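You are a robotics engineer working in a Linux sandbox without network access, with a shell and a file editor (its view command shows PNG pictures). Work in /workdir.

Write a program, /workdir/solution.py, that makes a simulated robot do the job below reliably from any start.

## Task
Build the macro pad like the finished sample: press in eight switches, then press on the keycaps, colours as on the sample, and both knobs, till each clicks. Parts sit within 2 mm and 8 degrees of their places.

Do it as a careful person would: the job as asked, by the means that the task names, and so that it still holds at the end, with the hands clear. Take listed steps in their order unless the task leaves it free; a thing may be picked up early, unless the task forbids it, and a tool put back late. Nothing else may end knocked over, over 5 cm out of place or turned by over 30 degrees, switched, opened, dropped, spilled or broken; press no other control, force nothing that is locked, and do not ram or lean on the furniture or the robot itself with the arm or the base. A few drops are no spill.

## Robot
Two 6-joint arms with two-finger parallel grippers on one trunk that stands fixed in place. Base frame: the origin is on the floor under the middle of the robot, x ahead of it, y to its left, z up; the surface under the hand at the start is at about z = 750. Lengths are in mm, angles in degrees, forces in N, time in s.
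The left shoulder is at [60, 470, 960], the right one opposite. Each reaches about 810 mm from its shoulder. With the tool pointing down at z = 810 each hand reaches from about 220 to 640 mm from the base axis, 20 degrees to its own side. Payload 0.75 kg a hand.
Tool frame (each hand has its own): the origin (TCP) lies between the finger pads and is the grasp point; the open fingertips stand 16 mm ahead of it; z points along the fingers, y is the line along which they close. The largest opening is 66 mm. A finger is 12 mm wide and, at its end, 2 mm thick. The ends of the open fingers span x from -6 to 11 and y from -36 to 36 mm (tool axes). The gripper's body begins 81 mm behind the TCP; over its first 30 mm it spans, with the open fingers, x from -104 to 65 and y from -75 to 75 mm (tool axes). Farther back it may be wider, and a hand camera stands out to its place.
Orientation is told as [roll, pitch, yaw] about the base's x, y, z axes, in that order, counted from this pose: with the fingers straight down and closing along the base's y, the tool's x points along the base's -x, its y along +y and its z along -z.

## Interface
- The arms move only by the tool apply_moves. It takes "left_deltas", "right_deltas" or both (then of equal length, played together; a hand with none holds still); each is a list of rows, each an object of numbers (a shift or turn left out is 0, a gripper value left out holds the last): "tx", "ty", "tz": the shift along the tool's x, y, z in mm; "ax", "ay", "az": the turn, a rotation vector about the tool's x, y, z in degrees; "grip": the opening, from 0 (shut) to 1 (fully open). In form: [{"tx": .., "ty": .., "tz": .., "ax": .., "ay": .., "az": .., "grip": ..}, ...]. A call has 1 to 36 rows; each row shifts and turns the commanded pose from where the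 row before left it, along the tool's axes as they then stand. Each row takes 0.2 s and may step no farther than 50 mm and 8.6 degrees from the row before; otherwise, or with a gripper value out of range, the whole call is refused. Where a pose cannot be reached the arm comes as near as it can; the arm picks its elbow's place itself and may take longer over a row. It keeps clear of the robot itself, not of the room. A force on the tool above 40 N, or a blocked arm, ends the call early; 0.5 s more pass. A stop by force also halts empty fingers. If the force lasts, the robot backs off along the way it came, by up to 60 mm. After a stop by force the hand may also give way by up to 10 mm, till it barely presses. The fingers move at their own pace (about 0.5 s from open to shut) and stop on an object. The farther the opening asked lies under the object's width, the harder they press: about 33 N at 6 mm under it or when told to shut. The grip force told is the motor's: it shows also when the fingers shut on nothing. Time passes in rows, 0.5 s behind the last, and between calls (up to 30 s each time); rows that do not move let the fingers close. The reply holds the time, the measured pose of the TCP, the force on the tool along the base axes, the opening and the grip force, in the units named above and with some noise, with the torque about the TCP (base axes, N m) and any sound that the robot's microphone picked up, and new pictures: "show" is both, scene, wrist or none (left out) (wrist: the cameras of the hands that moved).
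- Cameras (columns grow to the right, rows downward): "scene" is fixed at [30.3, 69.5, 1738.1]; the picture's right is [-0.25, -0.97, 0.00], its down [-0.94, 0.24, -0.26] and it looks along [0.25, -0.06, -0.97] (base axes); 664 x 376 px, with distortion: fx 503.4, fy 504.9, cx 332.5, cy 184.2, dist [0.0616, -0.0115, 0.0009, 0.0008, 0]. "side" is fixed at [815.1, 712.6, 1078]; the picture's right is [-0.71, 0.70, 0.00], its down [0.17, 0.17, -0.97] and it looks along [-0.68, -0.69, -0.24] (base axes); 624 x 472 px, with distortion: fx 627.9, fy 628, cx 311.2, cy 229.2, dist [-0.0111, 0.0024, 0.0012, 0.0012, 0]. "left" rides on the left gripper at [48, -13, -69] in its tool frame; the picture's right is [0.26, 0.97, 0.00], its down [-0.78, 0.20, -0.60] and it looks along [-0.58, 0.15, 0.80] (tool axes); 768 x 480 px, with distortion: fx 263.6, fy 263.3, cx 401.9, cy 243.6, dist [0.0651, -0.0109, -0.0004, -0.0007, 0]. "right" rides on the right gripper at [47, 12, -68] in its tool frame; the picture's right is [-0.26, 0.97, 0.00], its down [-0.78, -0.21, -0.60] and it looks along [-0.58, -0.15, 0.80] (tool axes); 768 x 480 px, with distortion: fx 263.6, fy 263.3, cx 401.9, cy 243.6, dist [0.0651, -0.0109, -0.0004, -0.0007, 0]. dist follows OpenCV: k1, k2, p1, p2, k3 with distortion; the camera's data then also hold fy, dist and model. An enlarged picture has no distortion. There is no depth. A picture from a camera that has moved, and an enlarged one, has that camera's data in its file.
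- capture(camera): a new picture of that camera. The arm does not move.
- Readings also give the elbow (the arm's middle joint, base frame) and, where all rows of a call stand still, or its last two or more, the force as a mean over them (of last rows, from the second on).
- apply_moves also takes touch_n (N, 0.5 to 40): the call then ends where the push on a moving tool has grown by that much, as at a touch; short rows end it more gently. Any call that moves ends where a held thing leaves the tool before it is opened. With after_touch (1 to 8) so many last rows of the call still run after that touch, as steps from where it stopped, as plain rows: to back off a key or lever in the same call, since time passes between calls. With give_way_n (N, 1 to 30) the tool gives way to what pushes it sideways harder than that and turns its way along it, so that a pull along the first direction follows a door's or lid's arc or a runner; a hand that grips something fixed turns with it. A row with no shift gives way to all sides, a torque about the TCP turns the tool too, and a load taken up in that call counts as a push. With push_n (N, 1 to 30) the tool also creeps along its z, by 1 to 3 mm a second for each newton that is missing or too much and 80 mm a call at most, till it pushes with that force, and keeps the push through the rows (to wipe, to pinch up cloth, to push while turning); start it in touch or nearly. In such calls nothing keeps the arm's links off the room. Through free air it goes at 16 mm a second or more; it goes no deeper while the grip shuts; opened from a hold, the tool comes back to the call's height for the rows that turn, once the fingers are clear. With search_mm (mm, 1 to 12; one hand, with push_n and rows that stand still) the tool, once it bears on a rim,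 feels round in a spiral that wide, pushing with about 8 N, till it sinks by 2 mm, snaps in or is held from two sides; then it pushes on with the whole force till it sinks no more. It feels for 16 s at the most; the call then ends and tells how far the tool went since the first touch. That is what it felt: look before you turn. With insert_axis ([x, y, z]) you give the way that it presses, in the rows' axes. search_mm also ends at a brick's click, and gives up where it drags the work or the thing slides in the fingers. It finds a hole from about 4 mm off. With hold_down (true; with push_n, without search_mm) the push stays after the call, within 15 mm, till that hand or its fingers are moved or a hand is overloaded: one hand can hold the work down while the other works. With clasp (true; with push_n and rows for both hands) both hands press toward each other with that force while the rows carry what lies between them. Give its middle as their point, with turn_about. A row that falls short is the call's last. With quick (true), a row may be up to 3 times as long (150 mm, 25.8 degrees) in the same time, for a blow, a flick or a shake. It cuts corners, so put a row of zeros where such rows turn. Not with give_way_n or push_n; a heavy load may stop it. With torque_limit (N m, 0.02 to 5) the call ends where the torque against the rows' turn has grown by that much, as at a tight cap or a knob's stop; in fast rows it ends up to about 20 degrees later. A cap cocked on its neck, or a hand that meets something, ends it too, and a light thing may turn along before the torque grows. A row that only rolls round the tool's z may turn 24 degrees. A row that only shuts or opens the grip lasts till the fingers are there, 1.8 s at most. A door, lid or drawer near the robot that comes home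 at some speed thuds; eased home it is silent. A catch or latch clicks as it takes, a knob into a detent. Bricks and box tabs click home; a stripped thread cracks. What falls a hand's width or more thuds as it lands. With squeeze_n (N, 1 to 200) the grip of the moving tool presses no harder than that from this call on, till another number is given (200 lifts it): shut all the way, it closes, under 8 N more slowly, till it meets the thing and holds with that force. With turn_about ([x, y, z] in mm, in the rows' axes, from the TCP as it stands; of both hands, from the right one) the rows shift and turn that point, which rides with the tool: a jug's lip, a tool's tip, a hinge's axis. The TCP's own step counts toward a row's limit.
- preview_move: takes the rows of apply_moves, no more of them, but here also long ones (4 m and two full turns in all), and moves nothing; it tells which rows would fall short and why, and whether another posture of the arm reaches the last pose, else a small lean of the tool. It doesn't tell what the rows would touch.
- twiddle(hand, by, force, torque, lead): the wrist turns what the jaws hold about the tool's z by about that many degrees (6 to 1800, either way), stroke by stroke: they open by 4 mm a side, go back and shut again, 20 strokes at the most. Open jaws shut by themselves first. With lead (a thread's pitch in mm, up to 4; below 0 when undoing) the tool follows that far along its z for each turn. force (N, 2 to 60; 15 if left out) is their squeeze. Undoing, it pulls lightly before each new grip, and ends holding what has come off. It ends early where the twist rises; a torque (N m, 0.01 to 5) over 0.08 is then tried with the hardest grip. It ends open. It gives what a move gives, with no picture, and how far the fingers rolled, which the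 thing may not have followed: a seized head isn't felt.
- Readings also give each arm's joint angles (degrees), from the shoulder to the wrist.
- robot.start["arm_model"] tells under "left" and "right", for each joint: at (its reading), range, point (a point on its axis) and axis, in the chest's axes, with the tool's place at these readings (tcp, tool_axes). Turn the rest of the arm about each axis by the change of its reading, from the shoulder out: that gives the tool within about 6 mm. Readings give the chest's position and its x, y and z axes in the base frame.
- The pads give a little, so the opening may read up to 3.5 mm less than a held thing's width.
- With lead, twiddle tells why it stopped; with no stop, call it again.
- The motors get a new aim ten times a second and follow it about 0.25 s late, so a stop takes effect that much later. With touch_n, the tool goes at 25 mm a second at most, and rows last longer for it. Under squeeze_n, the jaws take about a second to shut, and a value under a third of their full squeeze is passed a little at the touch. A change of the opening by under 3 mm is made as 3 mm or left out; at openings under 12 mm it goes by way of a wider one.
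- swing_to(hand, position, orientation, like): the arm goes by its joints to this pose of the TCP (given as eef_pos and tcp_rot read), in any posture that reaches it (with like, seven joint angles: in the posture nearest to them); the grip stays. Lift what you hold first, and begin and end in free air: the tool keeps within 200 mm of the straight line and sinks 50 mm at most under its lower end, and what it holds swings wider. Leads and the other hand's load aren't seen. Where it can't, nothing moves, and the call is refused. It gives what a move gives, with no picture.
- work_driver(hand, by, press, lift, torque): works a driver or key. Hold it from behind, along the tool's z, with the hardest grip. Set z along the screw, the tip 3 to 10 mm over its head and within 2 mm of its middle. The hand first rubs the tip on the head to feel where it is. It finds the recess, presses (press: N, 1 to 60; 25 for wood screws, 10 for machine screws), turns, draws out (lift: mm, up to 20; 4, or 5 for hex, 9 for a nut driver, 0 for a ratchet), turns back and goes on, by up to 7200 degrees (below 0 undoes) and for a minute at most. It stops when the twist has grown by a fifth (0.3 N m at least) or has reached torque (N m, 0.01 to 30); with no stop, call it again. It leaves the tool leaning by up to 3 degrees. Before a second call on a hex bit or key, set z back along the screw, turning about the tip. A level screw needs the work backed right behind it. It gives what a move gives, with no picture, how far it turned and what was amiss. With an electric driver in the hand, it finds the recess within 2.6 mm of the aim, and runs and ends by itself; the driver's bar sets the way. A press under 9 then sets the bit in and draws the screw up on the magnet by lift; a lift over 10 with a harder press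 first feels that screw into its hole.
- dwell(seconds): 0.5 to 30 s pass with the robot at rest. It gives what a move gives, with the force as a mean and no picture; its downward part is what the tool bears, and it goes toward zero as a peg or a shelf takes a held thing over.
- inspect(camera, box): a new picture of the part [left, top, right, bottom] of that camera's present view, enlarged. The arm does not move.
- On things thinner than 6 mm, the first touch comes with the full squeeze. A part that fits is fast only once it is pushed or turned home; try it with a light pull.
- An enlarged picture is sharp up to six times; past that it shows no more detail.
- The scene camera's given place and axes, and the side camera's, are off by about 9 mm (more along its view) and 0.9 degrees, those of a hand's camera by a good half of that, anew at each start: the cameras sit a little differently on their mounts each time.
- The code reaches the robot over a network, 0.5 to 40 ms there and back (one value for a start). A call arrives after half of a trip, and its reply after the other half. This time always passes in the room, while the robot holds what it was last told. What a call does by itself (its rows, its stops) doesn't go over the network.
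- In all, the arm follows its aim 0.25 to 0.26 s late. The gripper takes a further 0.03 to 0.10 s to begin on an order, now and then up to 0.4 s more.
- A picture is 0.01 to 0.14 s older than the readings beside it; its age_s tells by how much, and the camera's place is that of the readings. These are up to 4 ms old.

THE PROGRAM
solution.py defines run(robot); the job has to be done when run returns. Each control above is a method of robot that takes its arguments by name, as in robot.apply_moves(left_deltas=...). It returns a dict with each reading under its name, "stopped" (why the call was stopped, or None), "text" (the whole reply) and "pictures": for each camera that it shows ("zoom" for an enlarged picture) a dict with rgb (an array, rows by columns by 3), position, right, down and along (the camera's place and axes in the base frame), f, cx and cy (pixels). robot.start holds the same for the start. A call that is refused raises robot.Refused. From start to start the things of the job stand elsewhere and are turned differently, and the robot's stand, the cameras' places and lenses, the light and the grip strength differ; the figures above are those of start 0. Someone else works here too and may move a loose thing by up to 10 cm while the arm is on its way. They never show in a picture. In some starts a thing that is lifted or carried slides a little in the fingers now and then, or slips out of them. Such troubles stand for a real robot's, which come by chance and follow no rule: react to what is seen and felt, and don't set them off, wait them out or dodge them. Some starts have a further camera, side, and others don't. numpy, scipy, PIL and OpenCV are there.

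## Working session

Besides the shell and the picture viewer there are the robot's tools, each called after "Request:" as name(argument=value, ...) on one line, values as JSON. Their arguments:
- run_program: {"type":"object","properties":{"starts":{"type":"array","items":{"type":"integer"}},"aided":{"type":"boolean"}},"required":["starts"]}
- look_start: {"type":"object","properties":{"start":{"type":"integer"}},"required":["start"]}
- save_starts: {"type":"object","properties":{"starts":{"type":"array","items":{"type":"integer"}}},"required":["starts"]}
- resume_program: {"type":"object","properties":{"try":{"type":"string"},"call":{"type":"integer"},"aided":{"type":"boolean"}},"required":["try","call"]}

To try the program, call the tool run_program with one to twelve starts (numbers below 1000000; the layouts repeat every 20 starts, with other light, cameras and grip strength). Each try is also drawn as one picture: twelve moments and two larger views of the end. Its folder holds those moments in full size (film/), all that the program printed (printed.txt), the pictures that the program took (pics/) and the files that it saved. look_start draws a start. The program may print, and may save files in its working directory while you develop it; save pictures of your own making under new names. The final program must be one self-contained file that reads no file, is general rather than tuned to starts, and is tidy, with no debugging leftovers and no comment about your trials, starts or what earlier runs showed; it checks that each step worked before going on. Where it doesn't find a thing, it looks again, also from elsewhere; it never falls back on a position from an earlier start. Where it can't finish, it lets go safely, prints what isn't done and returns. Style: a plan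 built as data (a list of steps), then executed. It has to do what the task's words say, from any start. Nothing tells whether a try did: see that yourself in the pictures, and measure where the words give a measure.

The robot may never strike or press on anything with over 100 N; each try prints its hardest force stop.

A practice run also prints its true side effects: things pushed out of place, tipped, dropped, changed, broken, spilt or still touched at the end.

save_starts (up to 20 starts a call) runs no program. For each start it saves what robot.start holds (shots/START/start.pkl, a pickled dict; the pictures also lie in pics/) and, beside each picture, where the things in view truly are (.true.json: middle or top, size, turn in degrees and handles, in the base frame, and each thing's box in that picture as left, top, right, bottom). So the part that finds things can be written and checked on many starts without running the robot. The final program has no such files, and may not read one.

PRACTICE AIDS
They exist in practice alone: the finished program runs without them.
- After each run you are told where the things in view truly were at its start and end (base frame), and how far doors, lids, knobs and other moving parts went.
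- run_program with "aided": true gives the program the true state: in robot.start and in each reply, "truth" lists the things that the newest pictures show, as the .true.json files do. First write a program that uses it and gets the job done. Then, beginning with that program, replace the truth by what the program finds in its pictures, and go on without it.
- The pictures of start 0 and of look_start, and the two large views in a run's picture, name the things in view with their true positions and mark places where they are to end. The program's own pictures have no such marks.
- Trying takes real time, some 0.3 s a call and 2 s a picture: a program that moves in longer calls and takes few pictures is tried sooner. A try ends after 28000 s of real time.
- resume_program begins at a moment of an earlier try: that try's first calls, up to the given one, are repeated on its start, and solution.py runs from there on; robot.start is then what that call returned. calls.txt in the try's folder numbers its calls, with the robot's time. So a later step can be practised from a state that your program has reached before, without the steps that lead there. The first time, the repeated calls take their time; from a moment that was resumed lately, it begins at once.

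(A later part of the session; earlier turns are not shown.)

```bash
cd /workdir && ls && wc -l src/*.py solution.py && cat src/10_base.py src/50_arm.py
```

```text
dev
pics
runs
shots
solution.py
src
start0
   109 src/10_base.py
   175 src/20_shapes.py
   172 src/30_fit.py
   222 src/35_find.py
   205 src/40_chain.py
   296 src/50_arm.py
   118 src/60_grasp.py
   360 src/70_bench.py
   416 src/80_job.py
  2180 solution.py
  4253 total
import contextlib
import itertools
from dataclasses import dataclass, field

import cv2
import numpy as np
from scipy.spatial import ConvexHull
from scipy.spatial.transform import Rotation


class Trouble(Exception):
    """Something didn't go as planned."""


class Lost(Trouble):
    """A thing wasn't found where it was looked for."""


class Blocked(Trouble):
    """The hand doesn't get down to where it should be free to go."""


class Unreachable(Trouble):
    """The arm can't take a pose."""


# ---------------------------------------------------------------- geometry

UP = np.array([0.0, 0.0, 1.0])
TOOL_DOWN = np.diag([-1.0, 1.0, -1.0])


def unit(v):
    v = np.asarray(v, float)
    return v / (np.linalg.norm(v, axis=-1, keepdims=True) + 1e-12)


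def rot(degrees):
    """Rotation matrix of a rotation vector."""
    return cv2.Rodrigues(np.radians(np.asarray(degrees, float)))[0]


def rotvec(R):
    return Rotation.from_matrix(R[:3, :3]).as_rotvec(degrees=True)


def rot_between(a, b):
    """The smallest rotation that takes direction a to direction b."""
    axis = np.cross(a, b)
    return rot(unit(axis) * np.degrees(np.arctan2(np.linalg.norm(axis), np.dot(a, b))))


def angle(a, b):
    return float(np.degrees(np.arccos(np.clip(unit(a) @ unit(b), -1, 1))))


def pose(p=(0, 0, 0), R=None):
    T = np.eye(4)
    T[:3, 3] = p
    if R is not None:
        T[:3, :3] = R
    return T


def flat_pose(p, yaw=0.0):
    return pose(p, rot([0, 0, yaw]))


def inv(T):
    return pose(-T[:3, :3].T @ T[:3, 3], T[:3, :3].T)


def apply(T, points):
    return np.asarray(points, float) @ T[:3, :3].T + T[:3, 3]


def shifted(T, d):
    return pose(T[:3, 3] + d, T[:3, :3])


def gap(A, B):
    """Shift (mm) and turn (degrees) that take pose A to pose B, in their common frame."""
    return np.r_[B[:3, 3] - A[:3, 3], rotvec(B[:3, :3] @ A[:3, :3].T)]


def moved(T, d):
    return pose(T[:3, 3] + d[:3], rot(d[3:]) @ T[:3, :3])


def between(A, B, share):
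    return moved(A, share * gap(A, B))


def yaw_of(T):
    return float(np.degrees(np.arctan2(T[1, 0], T[0, 0])))


def wrap(degrees, period=360):
    return (degrees + period / 2) % period - period / 2


def box_corners(*spans):
    return np.array(list(itertools.product(*spans)), float)


def norm(v):
    return float(np.linalg.norm(v))


# ---------------------------------------------------------------- moving an arm

FULL_OPENING = 66.0
# How far each joint rests from its aim (degrees) after it has slid downward, and after it has slid upward.
USUAL_LAG = np.array([[0.18, 2.2, 0.65, 0.22, 0.35, 0.25], [-0.14, 0.25, -0.25, -0.25, -0.2, -0.15]])
STIFFNESS = np.array([4.7, 4.7, 4.7, 1.55, 1.55, 1.55])  # N m per degree
SHOULDER_DOWN = np.array([0, 1.0, 0, 0, 0, 0])
STAND_FRONT, STAND_TOP = 186.0, 826.0
WHOLE_PICTURE, FINGERS_BOX = (0, 0, 768, 480), (274, 130, 530, 290)
HIGH, LOW = DESK + 125, DESK + 80  # the tool's height for travel with empty fingers, and with a part


def tool_turn(yaw, lean=0.0):
    """The tool pointing down, turned by yaw and then leant about its closing line (its camera rises)."""
    return rot([0, 0, yaw]) @ TOOL_DOWN @ rot([0, lean, 0])


def hand_points(opening):
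    """Points that span the gripper's body, its camera and the bulges of its fingers, in the tool's frame."""
    return np.vstack([box_corners((-104, 65), (-75, -37, 0, 37, 75), (-81,)), box_corners((36, 64), (-26, 26), (-58,)),
                      box_corners((-22, 20), (-opening / 2 - 36, opening / 2 + 36), (-46,)),
                      box_corners((-6, 11), (-opening / 2 - 3, opening / 2 + 3), (16,))])


def clear_of_stand(T, opening):
    """How far the hand stays from the slab that the arms stand on."""
    points = apply(T, hand_points(opening))
    return np.maximum(points[:, 0] - STAND_FRONT, points[:, 2] - STAND_TOP).min()


class Arm:
    """Moves one hand to true poses, allowing for the errors of the readings and for the joints' friction."""

    def __init__(self, robot, side):
        self.robot, self.side = robot, side
        self.chain = Chain(robot.start, side)
        self.outward = np.sign(self.chain.shoulder[1])
        self.rest = pose([270, self.chain.shoulder[1], DESK + 250], tool_turn(0))
        self.lag = USUAL_LAG.copy()
        self.bias = np.zeros(6)  # of the angles that the replies give, against those that the pictures give
        self.clicks = 0
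        self.note(robot.start)
        self.lose_aim()

    def note(self, reply):
        rough = np.array(reply[self.side + "_joint angles"])[JOINTS]
        exact = self.chain.backward(tool_as_read(reply, self.side), rough)
        self.q = (rough if exact is None else exact) + self.bias
        self.just_moved = True
        self.opening = reply[self.side + "_opening"]

    def call(self, control, **arguments):
        """Work one of the robot's controls, and listen for a click."""
        try:
            reply = control(**arguments)
        except self.robot.Refused as refusal:
            raise Unreachable(f"the {self.side} hand refused: {refusal}") from refusal
        self.clicks += any(line.startswith("heard") and "snap" in line for line in reply["text"].splitlines())
        return reply

    @property
    def tool(self):
        return self.chain.tool(self.q)

    @property
    def parked(self):
        return norm(gap(self.tool, self.rest)[:3]) < 50

    @property
    def fingers(self):
        """As something that hides what is behind it."""
        return [(make_fingers(self.opening), self.tool)]

    def lose_aim(self):
        """After a stop the motors aim at about the measured pose."""
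        self.aim, self.commanded, self.adrift = self.q.copy(), self.chain.forward(self.q)[0], True

    def resync(self):
        """In free air: set the motors' aim outright, as rows only tell steps."""
        self.aim = self.q - self.lag.mean(0)
        T = self.chain.forward(self.aim)[0]
        position = T[:3, 3].round(1).tolist()
        turn = Rotation.from_matrix(T[:3, :3] @ TOOL_DOWN).as_euler("xyz", degrees=True).round(1).tolist()
        self.note(self.call(self.robot.swing_to, hand=self.side, position=position, orientation=turn,
                            like=np.insert(self.aim, 2, 0).tolist()))
        self.commanded, self.adrift = pose_from(position, turn), False

    def send(self, aims, grip=None, **options):
        """Play a list of joint aims, one row each, or more where a step is too long."""
        rows, stations = [], []
        for aim in aims:
            goal = self.chain.forward(aim)[0]
            whole = gap(self.commanded, goal)
            for left in range(int(max(norm(whole[:3]) / 48, norm(whole[3:]) / 8.4)) + 1, 0, -1):
                shift, turn = gap(self.commanded, goal).reshape(2, 3) / left @ self.commanded[:3, :3]
                shift, turn = shift.round(1), turn.round(2)
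                rows.append(dict(zip(("tx", "ty", "tz", "ax", "ay", "az"), np.r_[shift, turn].tolist())))
                self.commanded = self.commanded @ pose(shift, rot(turn))
                stations.append(self.commanded)
        if grip is not None:
            rows[0]["grip"] = float(np.clip(grip / FULL_OPENING, 0, 1))
        self.aim = np.array(aims[-1])
        for first in range(0, len(rows), 36):
            self.play(rows[first:first + 36], **options)
            self.expect(gap(self.chain.forward(self.q)[0], stations[first:first + 36][-1]), 60, 9)

    def expect(self, miss, shift, turn):
        """Give up a move that has missed its end by more than this."""
        if norm(miss[:3]) > shift or norm(miss[3:]) > turn:
            self.lose_aim()
            raise Unreachable(f"the {self.side} hand fell short")

    def play(self, rows, **options):
        try:
            reply = self.call(self.robot.apply_moves, **{self.side + "_deltas": rows}, **options)
            self.note(reply)
            if reply["stopped"]:
                raise Trouble(f"the {self.side} hand was {reply['stopped']}")
        except Trouble:
            self.lose_aim()
            raise

    def aim_for(self, q, sliding):
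        """Aim beyond q by as much as friction holds back joints that slide up (1), down (-1) or not at all."""
        return q - self.lag.mean(0) - sliding * (self.lag[1] - self.lag[0]) / 2

    def follow(self, track, learn=0.3, **options):
        """Go through a list of joint angles, and learn from where the joints come to rest."""
        if self.adrift:
            self.resync()
        aims, q, sliding, before = [], self.q, np.zeros(6), self.q
        for goal in track:
            sliding = np.clip(sliding + (goal - q) / 0.06, -1, 1)
            steps = 1 + int(abs(goal[2] - q[2]) / (0.14 * min(goal[2], q[2]) + 1))  # a straight elbow swings out
            aims += [self.aim_for(station, sliding) for station in np.linspace(q, goal, steps + 1)[1:]]
            q = goal
        self.send(aims, **options)
        miss = gap(self.tool, self.chain.tool(q))
        self.expect(miss, 30, 5)
        self.adrift = norm(miss[:3]) > 7
        stirred = np.ptp(np.vstack([track, before]), axis=0) > 0.3
        for joint in np.flatnonzero((abs(sliding) == 1) & stirred):
            way = int(sliding[joint] > 0)
            self.lag[way, joint] += learn * np.clip(self.q[joint] - q[joint], -1, 1)
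        self.lag = np.clip(self.lag, USUAL_LAG - 1.5, USUAL_LAG + 1.5)

    def angles_for(self, T, near=None):
        q = self.chain.angles_for(T, self.q if near is None else near)
        if q is None or self.chain.leeway(q) < 0.15:
            raise Unreachable(f"the {self.side} hand can't get to {T[:3, 3].round()}")
        return q

    def posture(self, T):
        q = self.chain.posture(T)
        if q is None:
            raise Unreachable(f"the {self.side} hand has no good posture at {T[:3, 3].round()}")
        return q

    def trace(self, q, goals, pace, ending=()):
        """Joint angles along straight lines through the goals, pace mm apart; the last steps are those given."""
        track, T = [], self.chain.tool(q)
        for goal in goals:
            whole = gap(T, goal)
            length = max(norm(whole[:3]), norm(whole[3:]) * pace / 7.5, 1e-3)
            rests = [rest for rest in np.cumsum([0, *ending]) if rest < length] if goal is goals[-1] else [0]
            count = int((length - rests[-1]) / pace) + 1
            for rest in [*np.linspace(length, rests[-1], count + 1)[1:], *rests[-2::-1]]:
                q = self.angles_for(between(T, goal, 1 - rest / length), q)
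                track.append(q)
            T = goal
        return track

    def go(self, *goals, pace=40.0, fine=False, **options):
        """Go along straight lines; a fine move ends slowly."""
        track = self.trace(self.q, goals, pace, (3, 3, 3, 6) if fine else (5,))
        self.follow(track, 0.6 if fine else 0.25, **options)

    def lift(self, height):
        """Rise from a tight place. The joints first take up their friction, so that they start together."""
        track = self.trace(self.q, [shifted(self.tool, 5 * UP), shifted(self.tool, height * UP)], 15, (5,))
        self.follow([self.q + np.clip(track[0] - self.q, -0.05, 0.05), *track], 0.25)

    def raised(self, q, height):
        """The angles that have the tool straight above where it is at q, at the height or as near as can be."""
        T = self.chain.tool(q)
        for rise in np.arange(height - T[2, 3], 0, -15):
            if self.chain.stretch(shifted(T, rise * UP)) < FARTHEST + 3:
                higher = self.chain.angles_for(shifted(T, rise * UP), q)
                if higher is not None and self.chain.leeway(higher) > 0.5:
                    return higher
        return q

    def travel(self, q, height, pace=40.0, **options):
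        """Go to the angles q: up to the height, across by the joints, and down."""
        up, over = self.raised(self.q, height), self.raised(q, height)
        track = [] if up is self.q else self.trace(self.q, [self.chain.tool(up)], pace)
        sweep = [self.chain.tool(up + share * (over - up)) for share in np.linspace(0, 1, 9)]
        length = sum(max(norm(gap(A, B)[:3]), norm(gap(A, B)[3:]) * pace / 7.5) for A, B in zip(sweep, sweep[1:]))
        shares = np.linspace(0, 1, int(length / pace) + 2)[1:]
        if over is q and length > 10:
            shares = np.r_[shares * (1 - 5 / length), 1]
        track += [self.raised(up + share * (over - up), height) for share in shares]
        if over is not q:
            track += self.trace(over, [self.chain.tool(q)], pace, (5,))
        self.follow(track, 0.25, **options)

    def viewpoint(self, target, distance, turn=0.0, lean=0.0, aside=0.0):
        """Angles at which the camera sees the target from that distance, a little beyond the fingertips.

        The turn is counted from the arm's own direction, and the tool leans outward as far as the reach demands.
        """
        eye = self.chain.true_mount[:3, 3]
        sight = eye + distance * unit([-0.25, -0.05 * np.sign(eye[1]), 1])
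        outward = rot([0, 0, self.chain.heading(target)])
        for more in (0, 6, -6, 12, -12, 18, 24, 30, 36, 42, 48):
            R = outward @ rot([aside, -lean - more, 0]) @ tool_turn(turn)
            T = pose(target - R @ sight, R)
            q = self.chain.posture(T)
            if q is not None and clear_of_stand(T, FULL_OPENING) > 0:
                return q
        raise Unreachable(f"the {self.side} hand can't look at {np.round(target)}")

    def swing_at(self, point):
        """Where a point of the tool is, and how it moves per degree of each joint."""
        p = apply(self.tool, point)
        return p, self.chain.sensitivity(self.q, p)[:3, :6]

    def drop(self, point):
        """The way that a point of the tool takes for each mm that the shoulder lowers it."""
        J = self.swing_at(point)[1]
        return J[:, 1] / -J[2, 1]

    def line_up(self, point, spot, height, slacks):
        """Hover so that lowering the shoulder alone takes the tool's point through the spot."""
        for attempt, slack in enumerate(slacks):
            (p, J), drop = self.swing_at(point), self.drop(point)
            miss, excess = (p + (p[2] - spot[2]) * drop - spot)[:2], p[2] - spot[2] - height
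            if norm(miss) < slack and abs(excess) < 0.6 * height + 0.3:
                break
            if attempt > 1 and excess > 5:
                raise Blocked(f"something is in the {self.side} hand's way")
            start = spot - height * drop
            change = np.r_[np.linalg.solve(J[:, :3], start - p), 0, 0, 0]
            rise = np.linalg.solve(self.chain.jacobian(self.q), np.r_[UP, 0, 0, 0]) * [0, 1, 1, 0, 1, 0]
            rise[[1, 2]] = np.linalg.solve(J[:, :3], UP - J[:, 4] * rise[4])[[1, 2]]
            aside = np.zeros(6)
            if abs(change[0]) * norm(J[:, 0]) > 0.6 * slack:
                aside[0] = -0.05
            else:
                change[0] = 0
            self.follow([self.q + change + h * (rise + aside) for h in (12, 12, 9, 6, 3, 0)], 0.6)

    def lower(self, point, level, force=0.0, steps=2):
        """Lower the tool's point to a level by the shoulder, and lean on it straight down with a force."""
        p, J = self.swing_at(point)
        q = self.q + SHOULDER_DOWN * max(0.0, (level - p[2]) / J[2, 1])
        aim = self.aim_for(q, SHOULDER_DOWN) - np.degrees(J[2]) * force / 1000 / STIFFNESS
        first = self.aim_for(self.q, SHOULDER_DOWN) if self.aim[1] < self.q[1] - self.lag[1, 1] else self.aim
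        self.send([first + (aim - first) * (i + 1) / steps for i in range(steps)])

    def set_grip(self, opening, **options):
        self.play([{"grip": float(np.clip(opening / FULL_OPENING, 0, 1))}], **options)

    def look(self, box=WHOLE_PICTURE):
        """An undistorted picture of a part of the hand camera's view."""
        picture = self.call(self.robot.inspect, camera=self.side, box=[int(v) for v in box])["pictures"]["zoom"]
        q = self.chain.backward(camera_as_read(picture) @ inv(self.chain.mount), self.q)
        if q is not None:
            self.bias += self.just_moved * np.clip(q - self.q, -0.3, 0.3)
            self.q, self.just_moved = q, False
        return View(picture, self.chain.camera(self.q))

    def box_around(self, points, least=128):
        """The part of the hand camera's view that holds the points, in the shape of a picture."""
        lens = self.robot.start["pictures"][self.side]
        p = apply(inv(self.chain.camera(self.q)), points)
        flat = p[:, :2] / np.maximum(p[:, 2:], 10.0)
        r2 = np.minimum((flat ** 2).sum(1, keepdims=True), 3.0)
        pixels = flat * (1 + lens["dist"][0] * r2 + lens["dist"][1] * r2 ** 2) * lens["f"] + [lens["cx"], lens["cy"]]
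        low, high = pixels.min(0), pixels.max(0)
        half = np.array([0.5, 0.3125]) * np.clip(max(high[0] - low[0], 1.6 * (high[1] - low[1])), least, 768)
        middle = np.clip((low + high) / 2, half, np.array(WHOLE_PICTURE[2:]) - half)
        return np.r_[middle - half, middle + half].round()

    def look_at(self, shape, T, grow):
        return self.look(self.box_around(apply(T, shape.centre + grow * (shape.corners - shape.centre))))

    def rise(self):
        """Get clear after trouble, which may have taught it a false friction."""
        self.lag = USUAL_LAG.copy()
        if self.tool[2, 3] < LOW - 15:
            self.travel(self.raised(self.q, LOW), LOW, pace=15)

    def park(self):
        if not self.parked:
            self.travel(self.posture(self.rest), HIGH, grip=FULL_OPENING)
```

```bash
cd /workdir && cat src/60_grasp.py
```

```text
# ---------------------------------------------------------------- choosing grasps

@dataclass(frozen=True)
class Handling:
    width: float  # between the jaws
    waist: float  # how far above its underside the part is that wide
    level: float  # of the fingertips above the part's underside
    rim: float  # how far above its seat the part may meet the hole, the stem or the shaft
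    entered: float  # how far above its seat it is at most once it has found its way in
    pushes: tuple  # the forces to press it with while it is held
    shrink: float  # by which share pictures show it too near


HANDLING = {SWITCH: Handling(15.6, 5.5, 3.5, 5.0, 4.7, (6,), 0.01),
            CAP: Handling(18.0, 2.0, 2.5, 5.0, 3.3, (6, 9, 12, 16, 20), 0.005),
            KNOB: Handling(20.0, 8.0, 4.0, 10.0, 7.5, (6, 11, 16, 20), 0.005)}
LEANS = (0, -8, 8, -15, 15, -22, 22, -29, 29, -35, 35, -41, -46)
TIPPING_LEANS = [(34, -42), (-42, 34)] + [(lean, lean) for lean in LEANS[::2]]  # on taking a part and on letting it go
PAD_MIDDLE = 2.9  # the fingertips' middle along the tool's x
WIDE, NARROW = 14.0, 6.0  # how much wider than a part the fingers open to take it, and to let it go
SQUEEZE = 30.0


@dataclass(frozen=True)
class Seat:
    shape: Shape
    index: int

    def __str__(self):
        return f"{self.shape.name} {self.index + 1}"

    def pose(self, pad):
        return pad @ SEATS[self.shape][self.index]

    def turns(self, pad):
        """The part's poses in the seat at which the fingers are clear of its neighbours."""
        return [self.pose(pad) @ flat_pose(0, yaw) for yaw in range(0, 360, 30 if self.shape is KNOB else 180)]


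@dataclass
class Route:
    """A way to move a part with one hand, from and to poses in whose frame the jaws close along y."""
    strain: float
    arm: Arm
    lean: float
    start: np.ndarray
    end: np.ndarray


def fingertip(lean):
    """The point that stands for the fingertips: the more the tool leans, the nearer to their lower corner."""
    return np.array([PAD_MIDDLE - 3.5 * np.clip(lean / 20, -1, 1), 0, 16.0])


def hold(shape, lean):
    """The tool's pose in the frame of a part that it holds."""
    tip = fingertip(lean)
    rise = (5 - abs(tip[0] - PAD_MIDDLE)) * abs(np.sin(np.radians(lean)))
    return pose([0, 0, HANDLING[shape].level + rise], tool_turn(0, lean)) @ pose(-tip)


def grasp_frame(shape, T, yaw):
    """The upright frame to hold a part by, as near to a yaw as its sides allow. A tilted part is held by its waist."""
    across, handling = rot([0, 0, yaw])[:, 1], HANDLING[shape]
    if shape is not KNOB:
        sides = [*T[:3, :2].T, *-T[:3, :2].T]
        across = max(sides, key=lambda side: side @ across - (0 if stands(T) else 4 * abs(side[2])))
    elif abs(T[2, 2]) < 0.75:
        across = max([np.cross(UP, T[:3, 2]), np.cross(T[:3, 2], UP)], key=lambda side: side @ across)
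    foot = T[:3, 3] if is_plumb(T) else apply(T, handling.waist * UP) - (handling.level + 5) * UP
    if stands(T):  # the fingertips stay above what it leans on
        prop = apply(T, shape.corners[shape.corners[:, 2] < 0.1])[:, 2].max()
        foot = np.r_[foot[:2], max(foot[2], prop - handling.level)]
    return flat_pose(foot, np.degrees(np.arctan2(-across[0], across[1])))


def all_sides(shape, T):
    return [grasp_frame(shape, T, yaw_of(T) + yaw) for yaw in range(0, 360, 30 if shape is KNOB else 90)]


def finger_points(opening):
    return np.vstack([tip[:4] + share * (tip[4:] - tip[:4]) for tip in (finger(-1, opening), finger(1, opening))
                      for share in (0, 0.15, 0.3, 0.5, 0.75)])


def strain(arm, T, opening, obstacles):
    """How awkward a pose of the tool is; infinite if the arm can't take it."""
    q = arm.chain.posture(T)
    if q is None:
        return np.inf
    body = apply(T, hand_points(opening))
    points = np.vstack([apply(T, finger_points(opening)), body])
    room = min([shape.hull.distance(apply(inv(P), points)).min() for shape, P in obstacles
                if norm(P[:2, 3] - T[:2, 3]) < (200 if shape.corners.max() > 40 else 60)], default=np.inf)
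    height = body[:-8, 2].min() - DESK
    slant = angle(T[:3, :3] @ (arm.chain.mount[:3, 3] - fingertip(0)), UP)
    worries = [angle(T[:3, 2], -UP) / 12, (arm.chain.stretch(T) - 545) / 18, (abs(q[5]) - 125) / 20, (4 - room) / 1.2,
               (15 - clear_of_stand(T, opening)) / 7, (55 - height) / 15, (slant - 45) / 10, 3 - arm.chain.leeway(q)]
    return float(np.sum(np.maximum(worries, 0) ** 2)) if height > 10 else np.inf


def ways(arms, shape, poses, spare, obstacles):
    """For each arm and lean, the least strain of holding a part at one of the poses, and that pose."""
    opening = HANDLING[shape].width + spare
    return {(arm, lean): min(((strain(arm, P @ hold(shape, lean), opening, obstacles), P) for P in poses),
                             key=lambda way: way[0]) for arm in arms for lean in LEANS}


def best_route(starts, ends, care=1.0):
    """The easiest way with one grasp; the strain at the end counts care times."""
    return min((Route(starts[key][0] + care * ends[key][0], *key, starts[key][1], ends[key][1]) for key in starts),
               key=lambda route: route.strain)


def easiest(options):
    return min(way[0] for way in options.values())
```

```bash
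cd /workdir && cat src/70_bench.py
```

```text
# ---------------------------------------------------------------- knowing what lies where

# Views that teach an arm its errors: of the far pad (0) or the near one (1), from a distance, with turn and leans.
CALIBRATION_VIEWS = [(0, 240, 0, 0, 0), (1, 200, -50, 0, 8), (1, 210, -10, 12, -8), (1, 185, 35, -10, 0),
                     (1, 190, 90, 0, 8)]
PAD_PLACES = [(x, y) for x in (420, 290, 550) for y in (60, -150, 260)]  # y counts toward the arm's own side
SURVEY = [(x, y) for row, y in enumerate((-270, 0, 270, 540)) for x in (625, 455, 285)[::(-1) ** row]]
SURVEY_ROUNDS = [((0, 0), 330, 15), ((-45, -130), 300, -20), ((85, 70), 300, 50)]  # shift, distance, turn
LEAD_VIEWS = [(0, 200, 15), (0, 300, -25), (60, 300, 50), (-60, 300, 15)]  # shift along x, distance, turn
SAME_COLOUR = 0.5
ALL_SEATS = [Seat(shape, index) for shape in (SWITCH, CAP, KNOB) for index in range(len(SEATS[shape]))]


@dataclass(eq=False)
class Part:
    shape: Shape
    pose: np.ndarray
    colour: np.ndarray
    margin: float
    handovers: int = 0
    setbacks: int = 0

    @property
    def centre(self):
        return apply(self.pose, self.shape.centre)


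def laid_flat(T):
    return flat_pose([*T[:2, 3], DESK + PLATE_HEIGHT], yaw_of(T))


def beyond_pad(pad, point):
    """How far a point lies outside a pad's outline, seen from above."""
    return (abs(apply(inv(pad), point)[..., :2]) - CASE_HALF).max(-1)


class Bench:
    """What is known about the things on the desk, and the ways to look for them."""

    def __init__(self, robot):
        self.arms = [Arm(robot, "left"), Arm(robot, "right")]
        self.pads = {}  # the poses of the case and of the sample
        self.colours = []  # of the sample's caps
        self.loose = []  # the parts that lie about
        self.filled = {}  # the part in each seat
        self.leads = []  # places where a part has got lost
        self.lost = []  # the parts that were given up, where they were last known to be
        self.doubts = []  # places where something like a part was seen
        self.ground = []  # places where things have stood, and so the desk is

    @property
    def clicks(self):
        return sum(arm.clicks for arm in self.arms)

    @property
    def vacant(self):
        return [seat for seat in ALL_SEATS if seat not in self.filled]

    def mounted(self, but=None):
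        return [(seat.shape, seat.pose(self.pads[CASE])) for seat in self.filled if seat != but]

    def obstacles(self, but=None):
        pads = [(PLATE, self.pads[CASE]), (SAMPLE, self.pads[SAMPLE])]
        return pads + self.mounted() + [(part.shape, part.pose) for part in self.loose if part is not but]

    def floor(self, point):
        """The height that something at this place stands on."""
        return DESK + PLATE_HEIGHT * any(beyond_pad(pad, point) < 0 for pad in self.pads.values())

    def use(self, arm):
        """Get the other arm out of the way."""
        for other in self.arms:
            if other is not arm:
                other.park()
        return arm

    def nearest_arm(self, point):
        """The arm that looks at a place best; the one at work if there is little to choose between them."""
        return self.use(min(self.arms, key=lambda arm: norm(point - arm.chain.shoulder) + 50 * arm.parked))

    def overlook(self, arm, point, distance, turn=15, **options):
        """Bring the camera over a place, with the picture's long side across the desk but for a turn."""
        yaw = -arm.chain.heading(point) - turn * arm.outward
        arm.travel(arm.viewpoint(point, distance, yaw, -8), HIGH, **options)

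    # ------------------------------------------------ the two pads

    def spot_pads(self, arm, centre, shapes, blockers):
        """The view, the shape and the fit of each pad that is seen from above a place."""
        try:
            self.overlook(arm, centre, 330)
        except Unreachable:
            return []
        found = []
        for guess in pad_guesses(arm.look(), centre):
            view = arm.look_at(CASE, guess, 1.5)
            try:
                fits = {shape: fit_pad(view, shape, [guess, guess @ flat_pose(0, 180)], blockers()) for shape in shapes}
            except Lost:
                continue
            shape = max(fits, key=lambda key: fits[key].score)
            if fits[shape].score > 0.48 and fits[shape].visible > 0.85:
                found.append((view, shape, fits[shape]))
        return sorted(found, key=lambda sighting: -sighting[2].score)

    def find_pads(self, arm, hints):
        marks = {}
        for centre in [*hints, *(np.array([x, y * arm.outward, DESK]) for x, y in PAD_PLACES)]:
            for view, shape, fit in self.spot_pads(arm, centre, (CASE, SAMPLE), lambda: arm.fingers):
                if shape not in marks and all(beyond_pad(m.pose, fit.pose[:3, 3]) > 0 for m in marks.values()):
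                    marks[shape] = Mark(laid_flat(fit.pose))
                    arm.chain.learn(arm.q, view, shape, fit, marks[shape])
                if len(marks) == 2:
                    return marks
        raise Lost("the case and the sample weren't both found")

    def calibrate_arm(self, arm, hints=()):
        """Learn the errors of an arm's readings from the pads and from its own fingers; returns the pads' marks."""
        self.use(arm).chain.forget()
        marks = self.find_pads(arm, hints)
        order = sorted(marks, key=lambda shape: -norm(marks[shape].pose[:3, 3] - arm.chain.shoulder))
        for which, distance, turn, lean, aside in CALIBRATION_VIEWS:
            shape, mark = order[which], marks[order[which]]
            try:
                q = arm.viewpoint(mark.pose[:3, 3], distance, turn * arm.outward, lean, aside)
            except Unreachable:
                continue
            arm.travel(q, HIGH, grip=20)
            view = arm.look_at(shape, mark.pose, 1.25)
            fit = fit_pad(view, shape, [mark.pose], arm.fingers)
            if fit.score > 0.4:
                arm.chain.learn(arm.q, view, shape, fit, mark)
        (fingers, tool), = arm.fingers
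        view, info = arm.look(FINGERS_BOX), information(6, 0.4)
        fit = locate(view, fingers, tool, info, reach=9, tries=4)
        fit = refine(view, fingers, fit.pose, fit.pose, info)
        arm.chain.learn(arm.q, view, fingers, fit, None)
        if fit.score < 0.45 or len(arm.chain.sightings) < 7 or arm.chain.misfit > 8:
            raise Trouble(f"the {arm.side} hand's pictures don't agree with each other")
        return marks

    def calibrate(self):
        """Both arms in turn; then both take on the frame that lies halfway between their own."""
        left = self.calibrate_arm(self.arms[0])
        right = self.calibrate_arm(self.arms[1], [left[shape].pose[:3, 3] for shape in (SAMPLE, CASE)])
        middle = between(left[SAMPLE].pose, right[SAMPLE].pose, 0.5)
        for arm, marks in zip(self.arms, (left, right)):
            arm.chain.reframe(middle @ inv(marks[SAMPLE].pose))
        if norm(gap(left[CASE].pose, right[CASE].pose)[:3]) > 5:
            raise Trouble("the two hands see the pads at different places")
        self.pads = {CASE: left[CASE].pose, SAMPLE: middle}
        self.ground = [point for pad in self.pads.values() for point in apply(pad, ring(CASE_HALF, 0, 0, steps=1))]

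    def find_pad_again(self, arm, shape, held=lambda: []):
        """Look for a pad that isn't where it was."""
        other = self.pads[SAMPLE if shape is CASE else CASE]
        for shift in ((0, 0), (-90, 90), (90, 90), (0, -110)):
            centre = self.pads[shape][:3, 3] + [*shift, 0]
            model = furnished(self.filled) if shape is CASE else SAMPLE
            for _, _, fit in self.spot_pads(arm, centre, [model], lambda: arm.fingers + held()):
                if beyond_pad(other, fit.pose[:3, 3]) > 0:
                    self.pads[shape] = laid_flat(fit.pose)
                    return
        raise Lost(f"the {shape.name} wasn't found again")

    def check_pads(self):
        """See whether the pads have been moved, lest their parts be taken for loose ones."""
        for shape in self.pads:
            with contextlib.suppress(Lost):
                self.find_pad_again(self.nearest_arm(self.pads[CASE][:3, 3]), shape)

    def see_case(self, arm, held=lambda: []):
        """Measure the case from where the hand is. If it has been moved, find it and return False."""
        view = arm.look_at(CASE, self.pads[CASE], 1.2)
        blockers = arm.fingers + held() + self.mounted()
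        for reach in (4, 12):
            fit = locate(view, CASE, self.pads[CASE], information([4, 4, 1.5], [0.7, 0.7, 3]), blockers, reach, 4)
            fit = unslipped(view, CASE, fit, blockers)
            if fit.score > 0.38:
                arm.chain.learn(arm.q, view, CASE, fit, Mark(laid_flat(fit.pose)))
                self.pads[CASE] = arm.chain.camera(arm.q) @ inv(view.camera) @ fit.pose
                return True
        self.find_pad_again(arm, CASE, held)
        return False

    def read_colours(self, pad):
        """The hues of the caps on the sample, or on the finished case."""
        arm, seen = self.nearest_arm(self.pads[pad][:3, 3]), []
        for turn, lean in ((40, 0), (0, 10), (-40, -8), (70, 8), (-70, 0), (20, -16), (0, 0)):
            arm.travel(arm.viewpoint(self.pads[pad][:3, 3], 200, turn * arm.outward, lean), HIGH, grip=FULL_OPENING)
            view = arm.look_at(SAMPLE, self.pads[pad], 1.25)
            fit = fit_pad(view, SAMPLE, [self.pads[pad]], arm.fingers)
            if fit.score < 0.42:
                self.find_pad_again(arm, pad)
                continue
            seen.append([hue_if_seen(view, fit.pose @ seat, arm.fingers) for seat in SEATS[CAP]])
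            if np.isfinite(seen).sum(0).min() >= 3:
                return np.nanmedian(seen, axis=0)
        raise Lost(f"the caps on the {pad.name} weren't all seen")

    # ------------------------------------------------ the loose parts

    def suits(self, part, seat):
        if part.shape is not seat.shape:
            return False
        return seat.shape is not CAP or norm(part.colour - self.colours[seat.index]) < SAME_COLOUR

    def lacking(self, seats):
        """The seats that no trusty loose part is known for."""
        spare, without = [part for part in self.loose if part.setbacks < 3], []
        for seat in seats:
            part = next((part for part in spare if self.suits(part, seat)), None)
            if part:
                spare.remove(part)
            else:
                without.append(seat)
        return without

    def fixtures(self):
        """The shape and the middle of each part that is in place on either pad."""
        fixed = self.mounted() + [(seat.shape, seat.pose(self.pads[SAMPLE])) for seat in ALL_SEATS]
        return [(shape, apply(T, shape.centre)) for shape, T in fixed]

    def belongs_to_pad(self, part):
        """Whether what was taken for a loose part is a mounted one, an empty socket or a pad's wall."""
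        sockets = [seat.pose(self.pads[CASE])[:2, 3] for seat in self.vacant if seat.shape is SWITCH]
        return (any(norm(part.centre - at) < (11 if shape is part.shape else 5) for shape, at in self.fixtures())
                or part.pose[2, 2] < -0.6 and any(norm(part.centre[:2] - at) < 4 for at in sockets)
                or any(PLATE.hull.distance(apply(inv(pad), part.centre)) < (-4 if stands(part.pose) else 3)
                       for pad in self.pads.values()))

    def vet(self, part):
        """Make sure, from close by, that a part is free to be taken."""
        for seat in self.vacant:
            off = apply(inv(seat.pose(self.pads[CASE])), part.pose[:3, 3])
            if self.suits(part, seat) and is_plumb(part.pose) and norm(off[:2]) < 2.5 and abs(off[2]) < 3.5:
                self.loose.remove(part)
                self.filled[seat] = part
                raise Trouble(f"a part has dropped into {seat}")
        aloft = apply(part.pose, part.shape.corners)[:, 2].min() > self.floor(part.centre) + 11
        if self.belongs_to_pad(part) or aloft and part.setbacks < 2:
            self.lose(part, part.centre)
            raise Lost(f"the {part.shape.name} doesn't seem to be a loose one")

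    def examine(self, arm, point, astray):
        """Take a closer look at a spot, and add what is there to the loose parts if it is one."""
        view = arm.look(arm.box_around(point + box_corners((-25, 25), (-25, 25), (0,))))
        floor = self.floor(point)
        try:
            shape, fit = max((identify(view, point, level, arm.fingers, astray)
                              for level in [floor] + [floor + 10] * (floor > DESK)), key=lambda item: margin(*item))
        except Lost:
            return
        part = Part(shape, settled(shape, fit.pose), hue(view, fit.pose), margin(shape, fit))
        known = any(norm(part.centre - other.centre) < 11 for other in self.loose)
        if known or self.belongs_to_pad(part) or shape is CAP and lettering(view, fit.pose) > 0.045:
            return
        if part.margin > 0:
            part.setbacks = max([old.setbacks for old in self.lost if norm(old.centre - part.centre) < 10], default=0)
            self.loose.append(part)
            self.ground.append(part.centre)
        elif part.margin > -0.2 and floor == DESK and all(norm(part.centre - at) > 12 for _, at in self.doubts):
            self.doubts.append((part.margin, part.centre))

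    def spots_on_pads(self, view, centre, half):
        """Spots on the pads where no cap or knob is known to be."""
        tops = np.array([at[:2] for shape, at in self.fixtures() if shape is not SWITCH])
        return [point for point, _ in spots(view, centre, half, DESK + PLATE_HEIGHT + 9)
                if self.floor(point) > DESK and np.linalg.norm(tops - point[:2], axis=1).min() > 8]

    def scan(self, centre, distance, turn, thorough):
        """Examine what is new around a place; if thorough, look also for fallen parts and on the pads."""
        centre = np.r_[centre[:2], DESK + 10]
        arm = self.nearest_arm(centre)
        try:
            self.overlook(arm, centre, distance, turn, grip=FULL_OPENING)
        except Unreachable:
            return
        half = np.array([0.38, 0.56]) * distance
        view = arm.look(arm.box_around(centre + 0.85 * box_corners(*zip(-half, half), (0,))))
        points = [point for point, merit in spots(view, centre, half) if merit > (0.09 if thorough else 0.12)
                  and all(beyond_pad(pad, point) > 3 for pad in self.pads.values())]
        for group in (points, self.spots_on_pads(view, centre, half) if thorough else []):
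            for point in [p for p in group if all(norm((p - part.centre)[:2]) > 13 for part in self.loose)][:10]:
                astray = {seat.shape for seat in self.lacking(self.vacant)}
                if astray:
                    self.examine(arm, point, astray if thorough else ())

    def places_to_search(self):
        for count, (shift, distance, turn) in enumerate(SURVEY_ROUNDS):
            yield from ((np.add(place, shift), distance, turn, count > (not self.lost)) for place in SURVEY)
            doubts, self.doubts = sorted(self.doubts, key=lambda doubt: -doubt[0]), []
            yield from ((place, 180, -turn, True) for _, place in doubts[:6])

    def search(self, seats):
        """Look where parts have got lost, then all over the desk until there is a part for each of the seats."""
        while self.leads:
            lead = self.leads.pop()
            for shift, distance, turn in LEAD_VIEWS:
                if self.lacking(self.vacant):
                    self.scan(lead + [shift, 0, 0], distance, turn, True)
        for place in self.places_to_search():
            if not self.lacking(seats):
                return
            self.scan(*place)
        for part in self.loose:
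            part.setbacks %= 3

    def see(self, arm, shape, guesses, blockers=(), reach=3.0, depths=(0,)):
        """Measure a part close to the hand. It keeps the first guess's tilt unless the picture speaks against that."""
        view, blockers = arm.look_at(shape, guesses[0], 2.2), arm.fingers + list(blockers)
        free = fit_part(view, shape, guesses, blockers, reach, depths)
        kept = fit_part(view, shape, guesses[:1], blockers, reach, (-2, 0, 2), slack=(2, 0.3))
        fit = kept if kept.score > free.score - 0.02 else free
        fit.pose = shifted(fit.pose, HANDLING[shape].shrink * (apply(fit.pose, shape.centre) - view.eye))
        return view, fit

    def lose(self, part, place):
        """Forget where a part is, and note where to look for it."""
        if part in self.loose:
            self.loose.remove(part)
        self.lost.append(part)
        self.leads.append(np.array(place))

    def leave(self, part, T, sure):
        """Count a part among the loose ones again; if it isn't sure to be at the pose T, it is looked for there."""
        part.pose = settled(part.shape, T)
        if sure:
            self.loose.append(part)
        else:
            self.lose(part, part.centre)

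    def free_spots(self, arm, near, users):
        """Bare places on the desk around a point that suit the arms that are to use them, the best first."""
        centre = np.r_[near[:2], DESK]
        self.overlook(arm, centre, 300)
        view = arm.look(arm.box_around(centre + box_corners((-110, 110), (-150, 150), (0,))))
        top = Map(view, centre, (130, 160), 1.0)

        def away(point):
            return np.linalg.norm((top.points - point)[..., :2], axis=-1)

        outline = ConvexHull(np.array(self.ground)[:, :2]).equations
        outside = (top.points[..., :2] @ outline[:, :2].T + outline[:, 2]).max(-1)
        room = np.min([beyond_pad(pad, top.points) - 12 for pad in self.pads.values()]
                      + [away(part.centre) - 8 for part in self.loose], axis=0)
        far = np.max([away(user.chain.shoulder) for user in users], axis=0)
        worries = [(roughness(top, 17) / 0.045) ** 2, (oddness(top, 17) - 0.07) / 0.035, (outside + 5) / 5,
                   (40 - room) / 12, (far - 530) / 40, (STAND_FRONT + 80 - top.points[..., 0]) / 25, away(centre) / 300]
        worry = (np.maximum(worries, 0) ** 2).sum(0)
        cells = top.peaks((1 / (1 + worry)).astype(np.float32), 0.02, 14)
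        return [(worry[cell], top.points[cell]) for cell in cells[:5]]


def furnished(seats):
    """The case with the parts in these seats, which hide some of its edges."""
    return Shape("case", CASE.solids + [Solid(apply(seat.pose(pose()), seat.shape.corners * 1.05)) for seat in seats],
                 CASE.creases)
```

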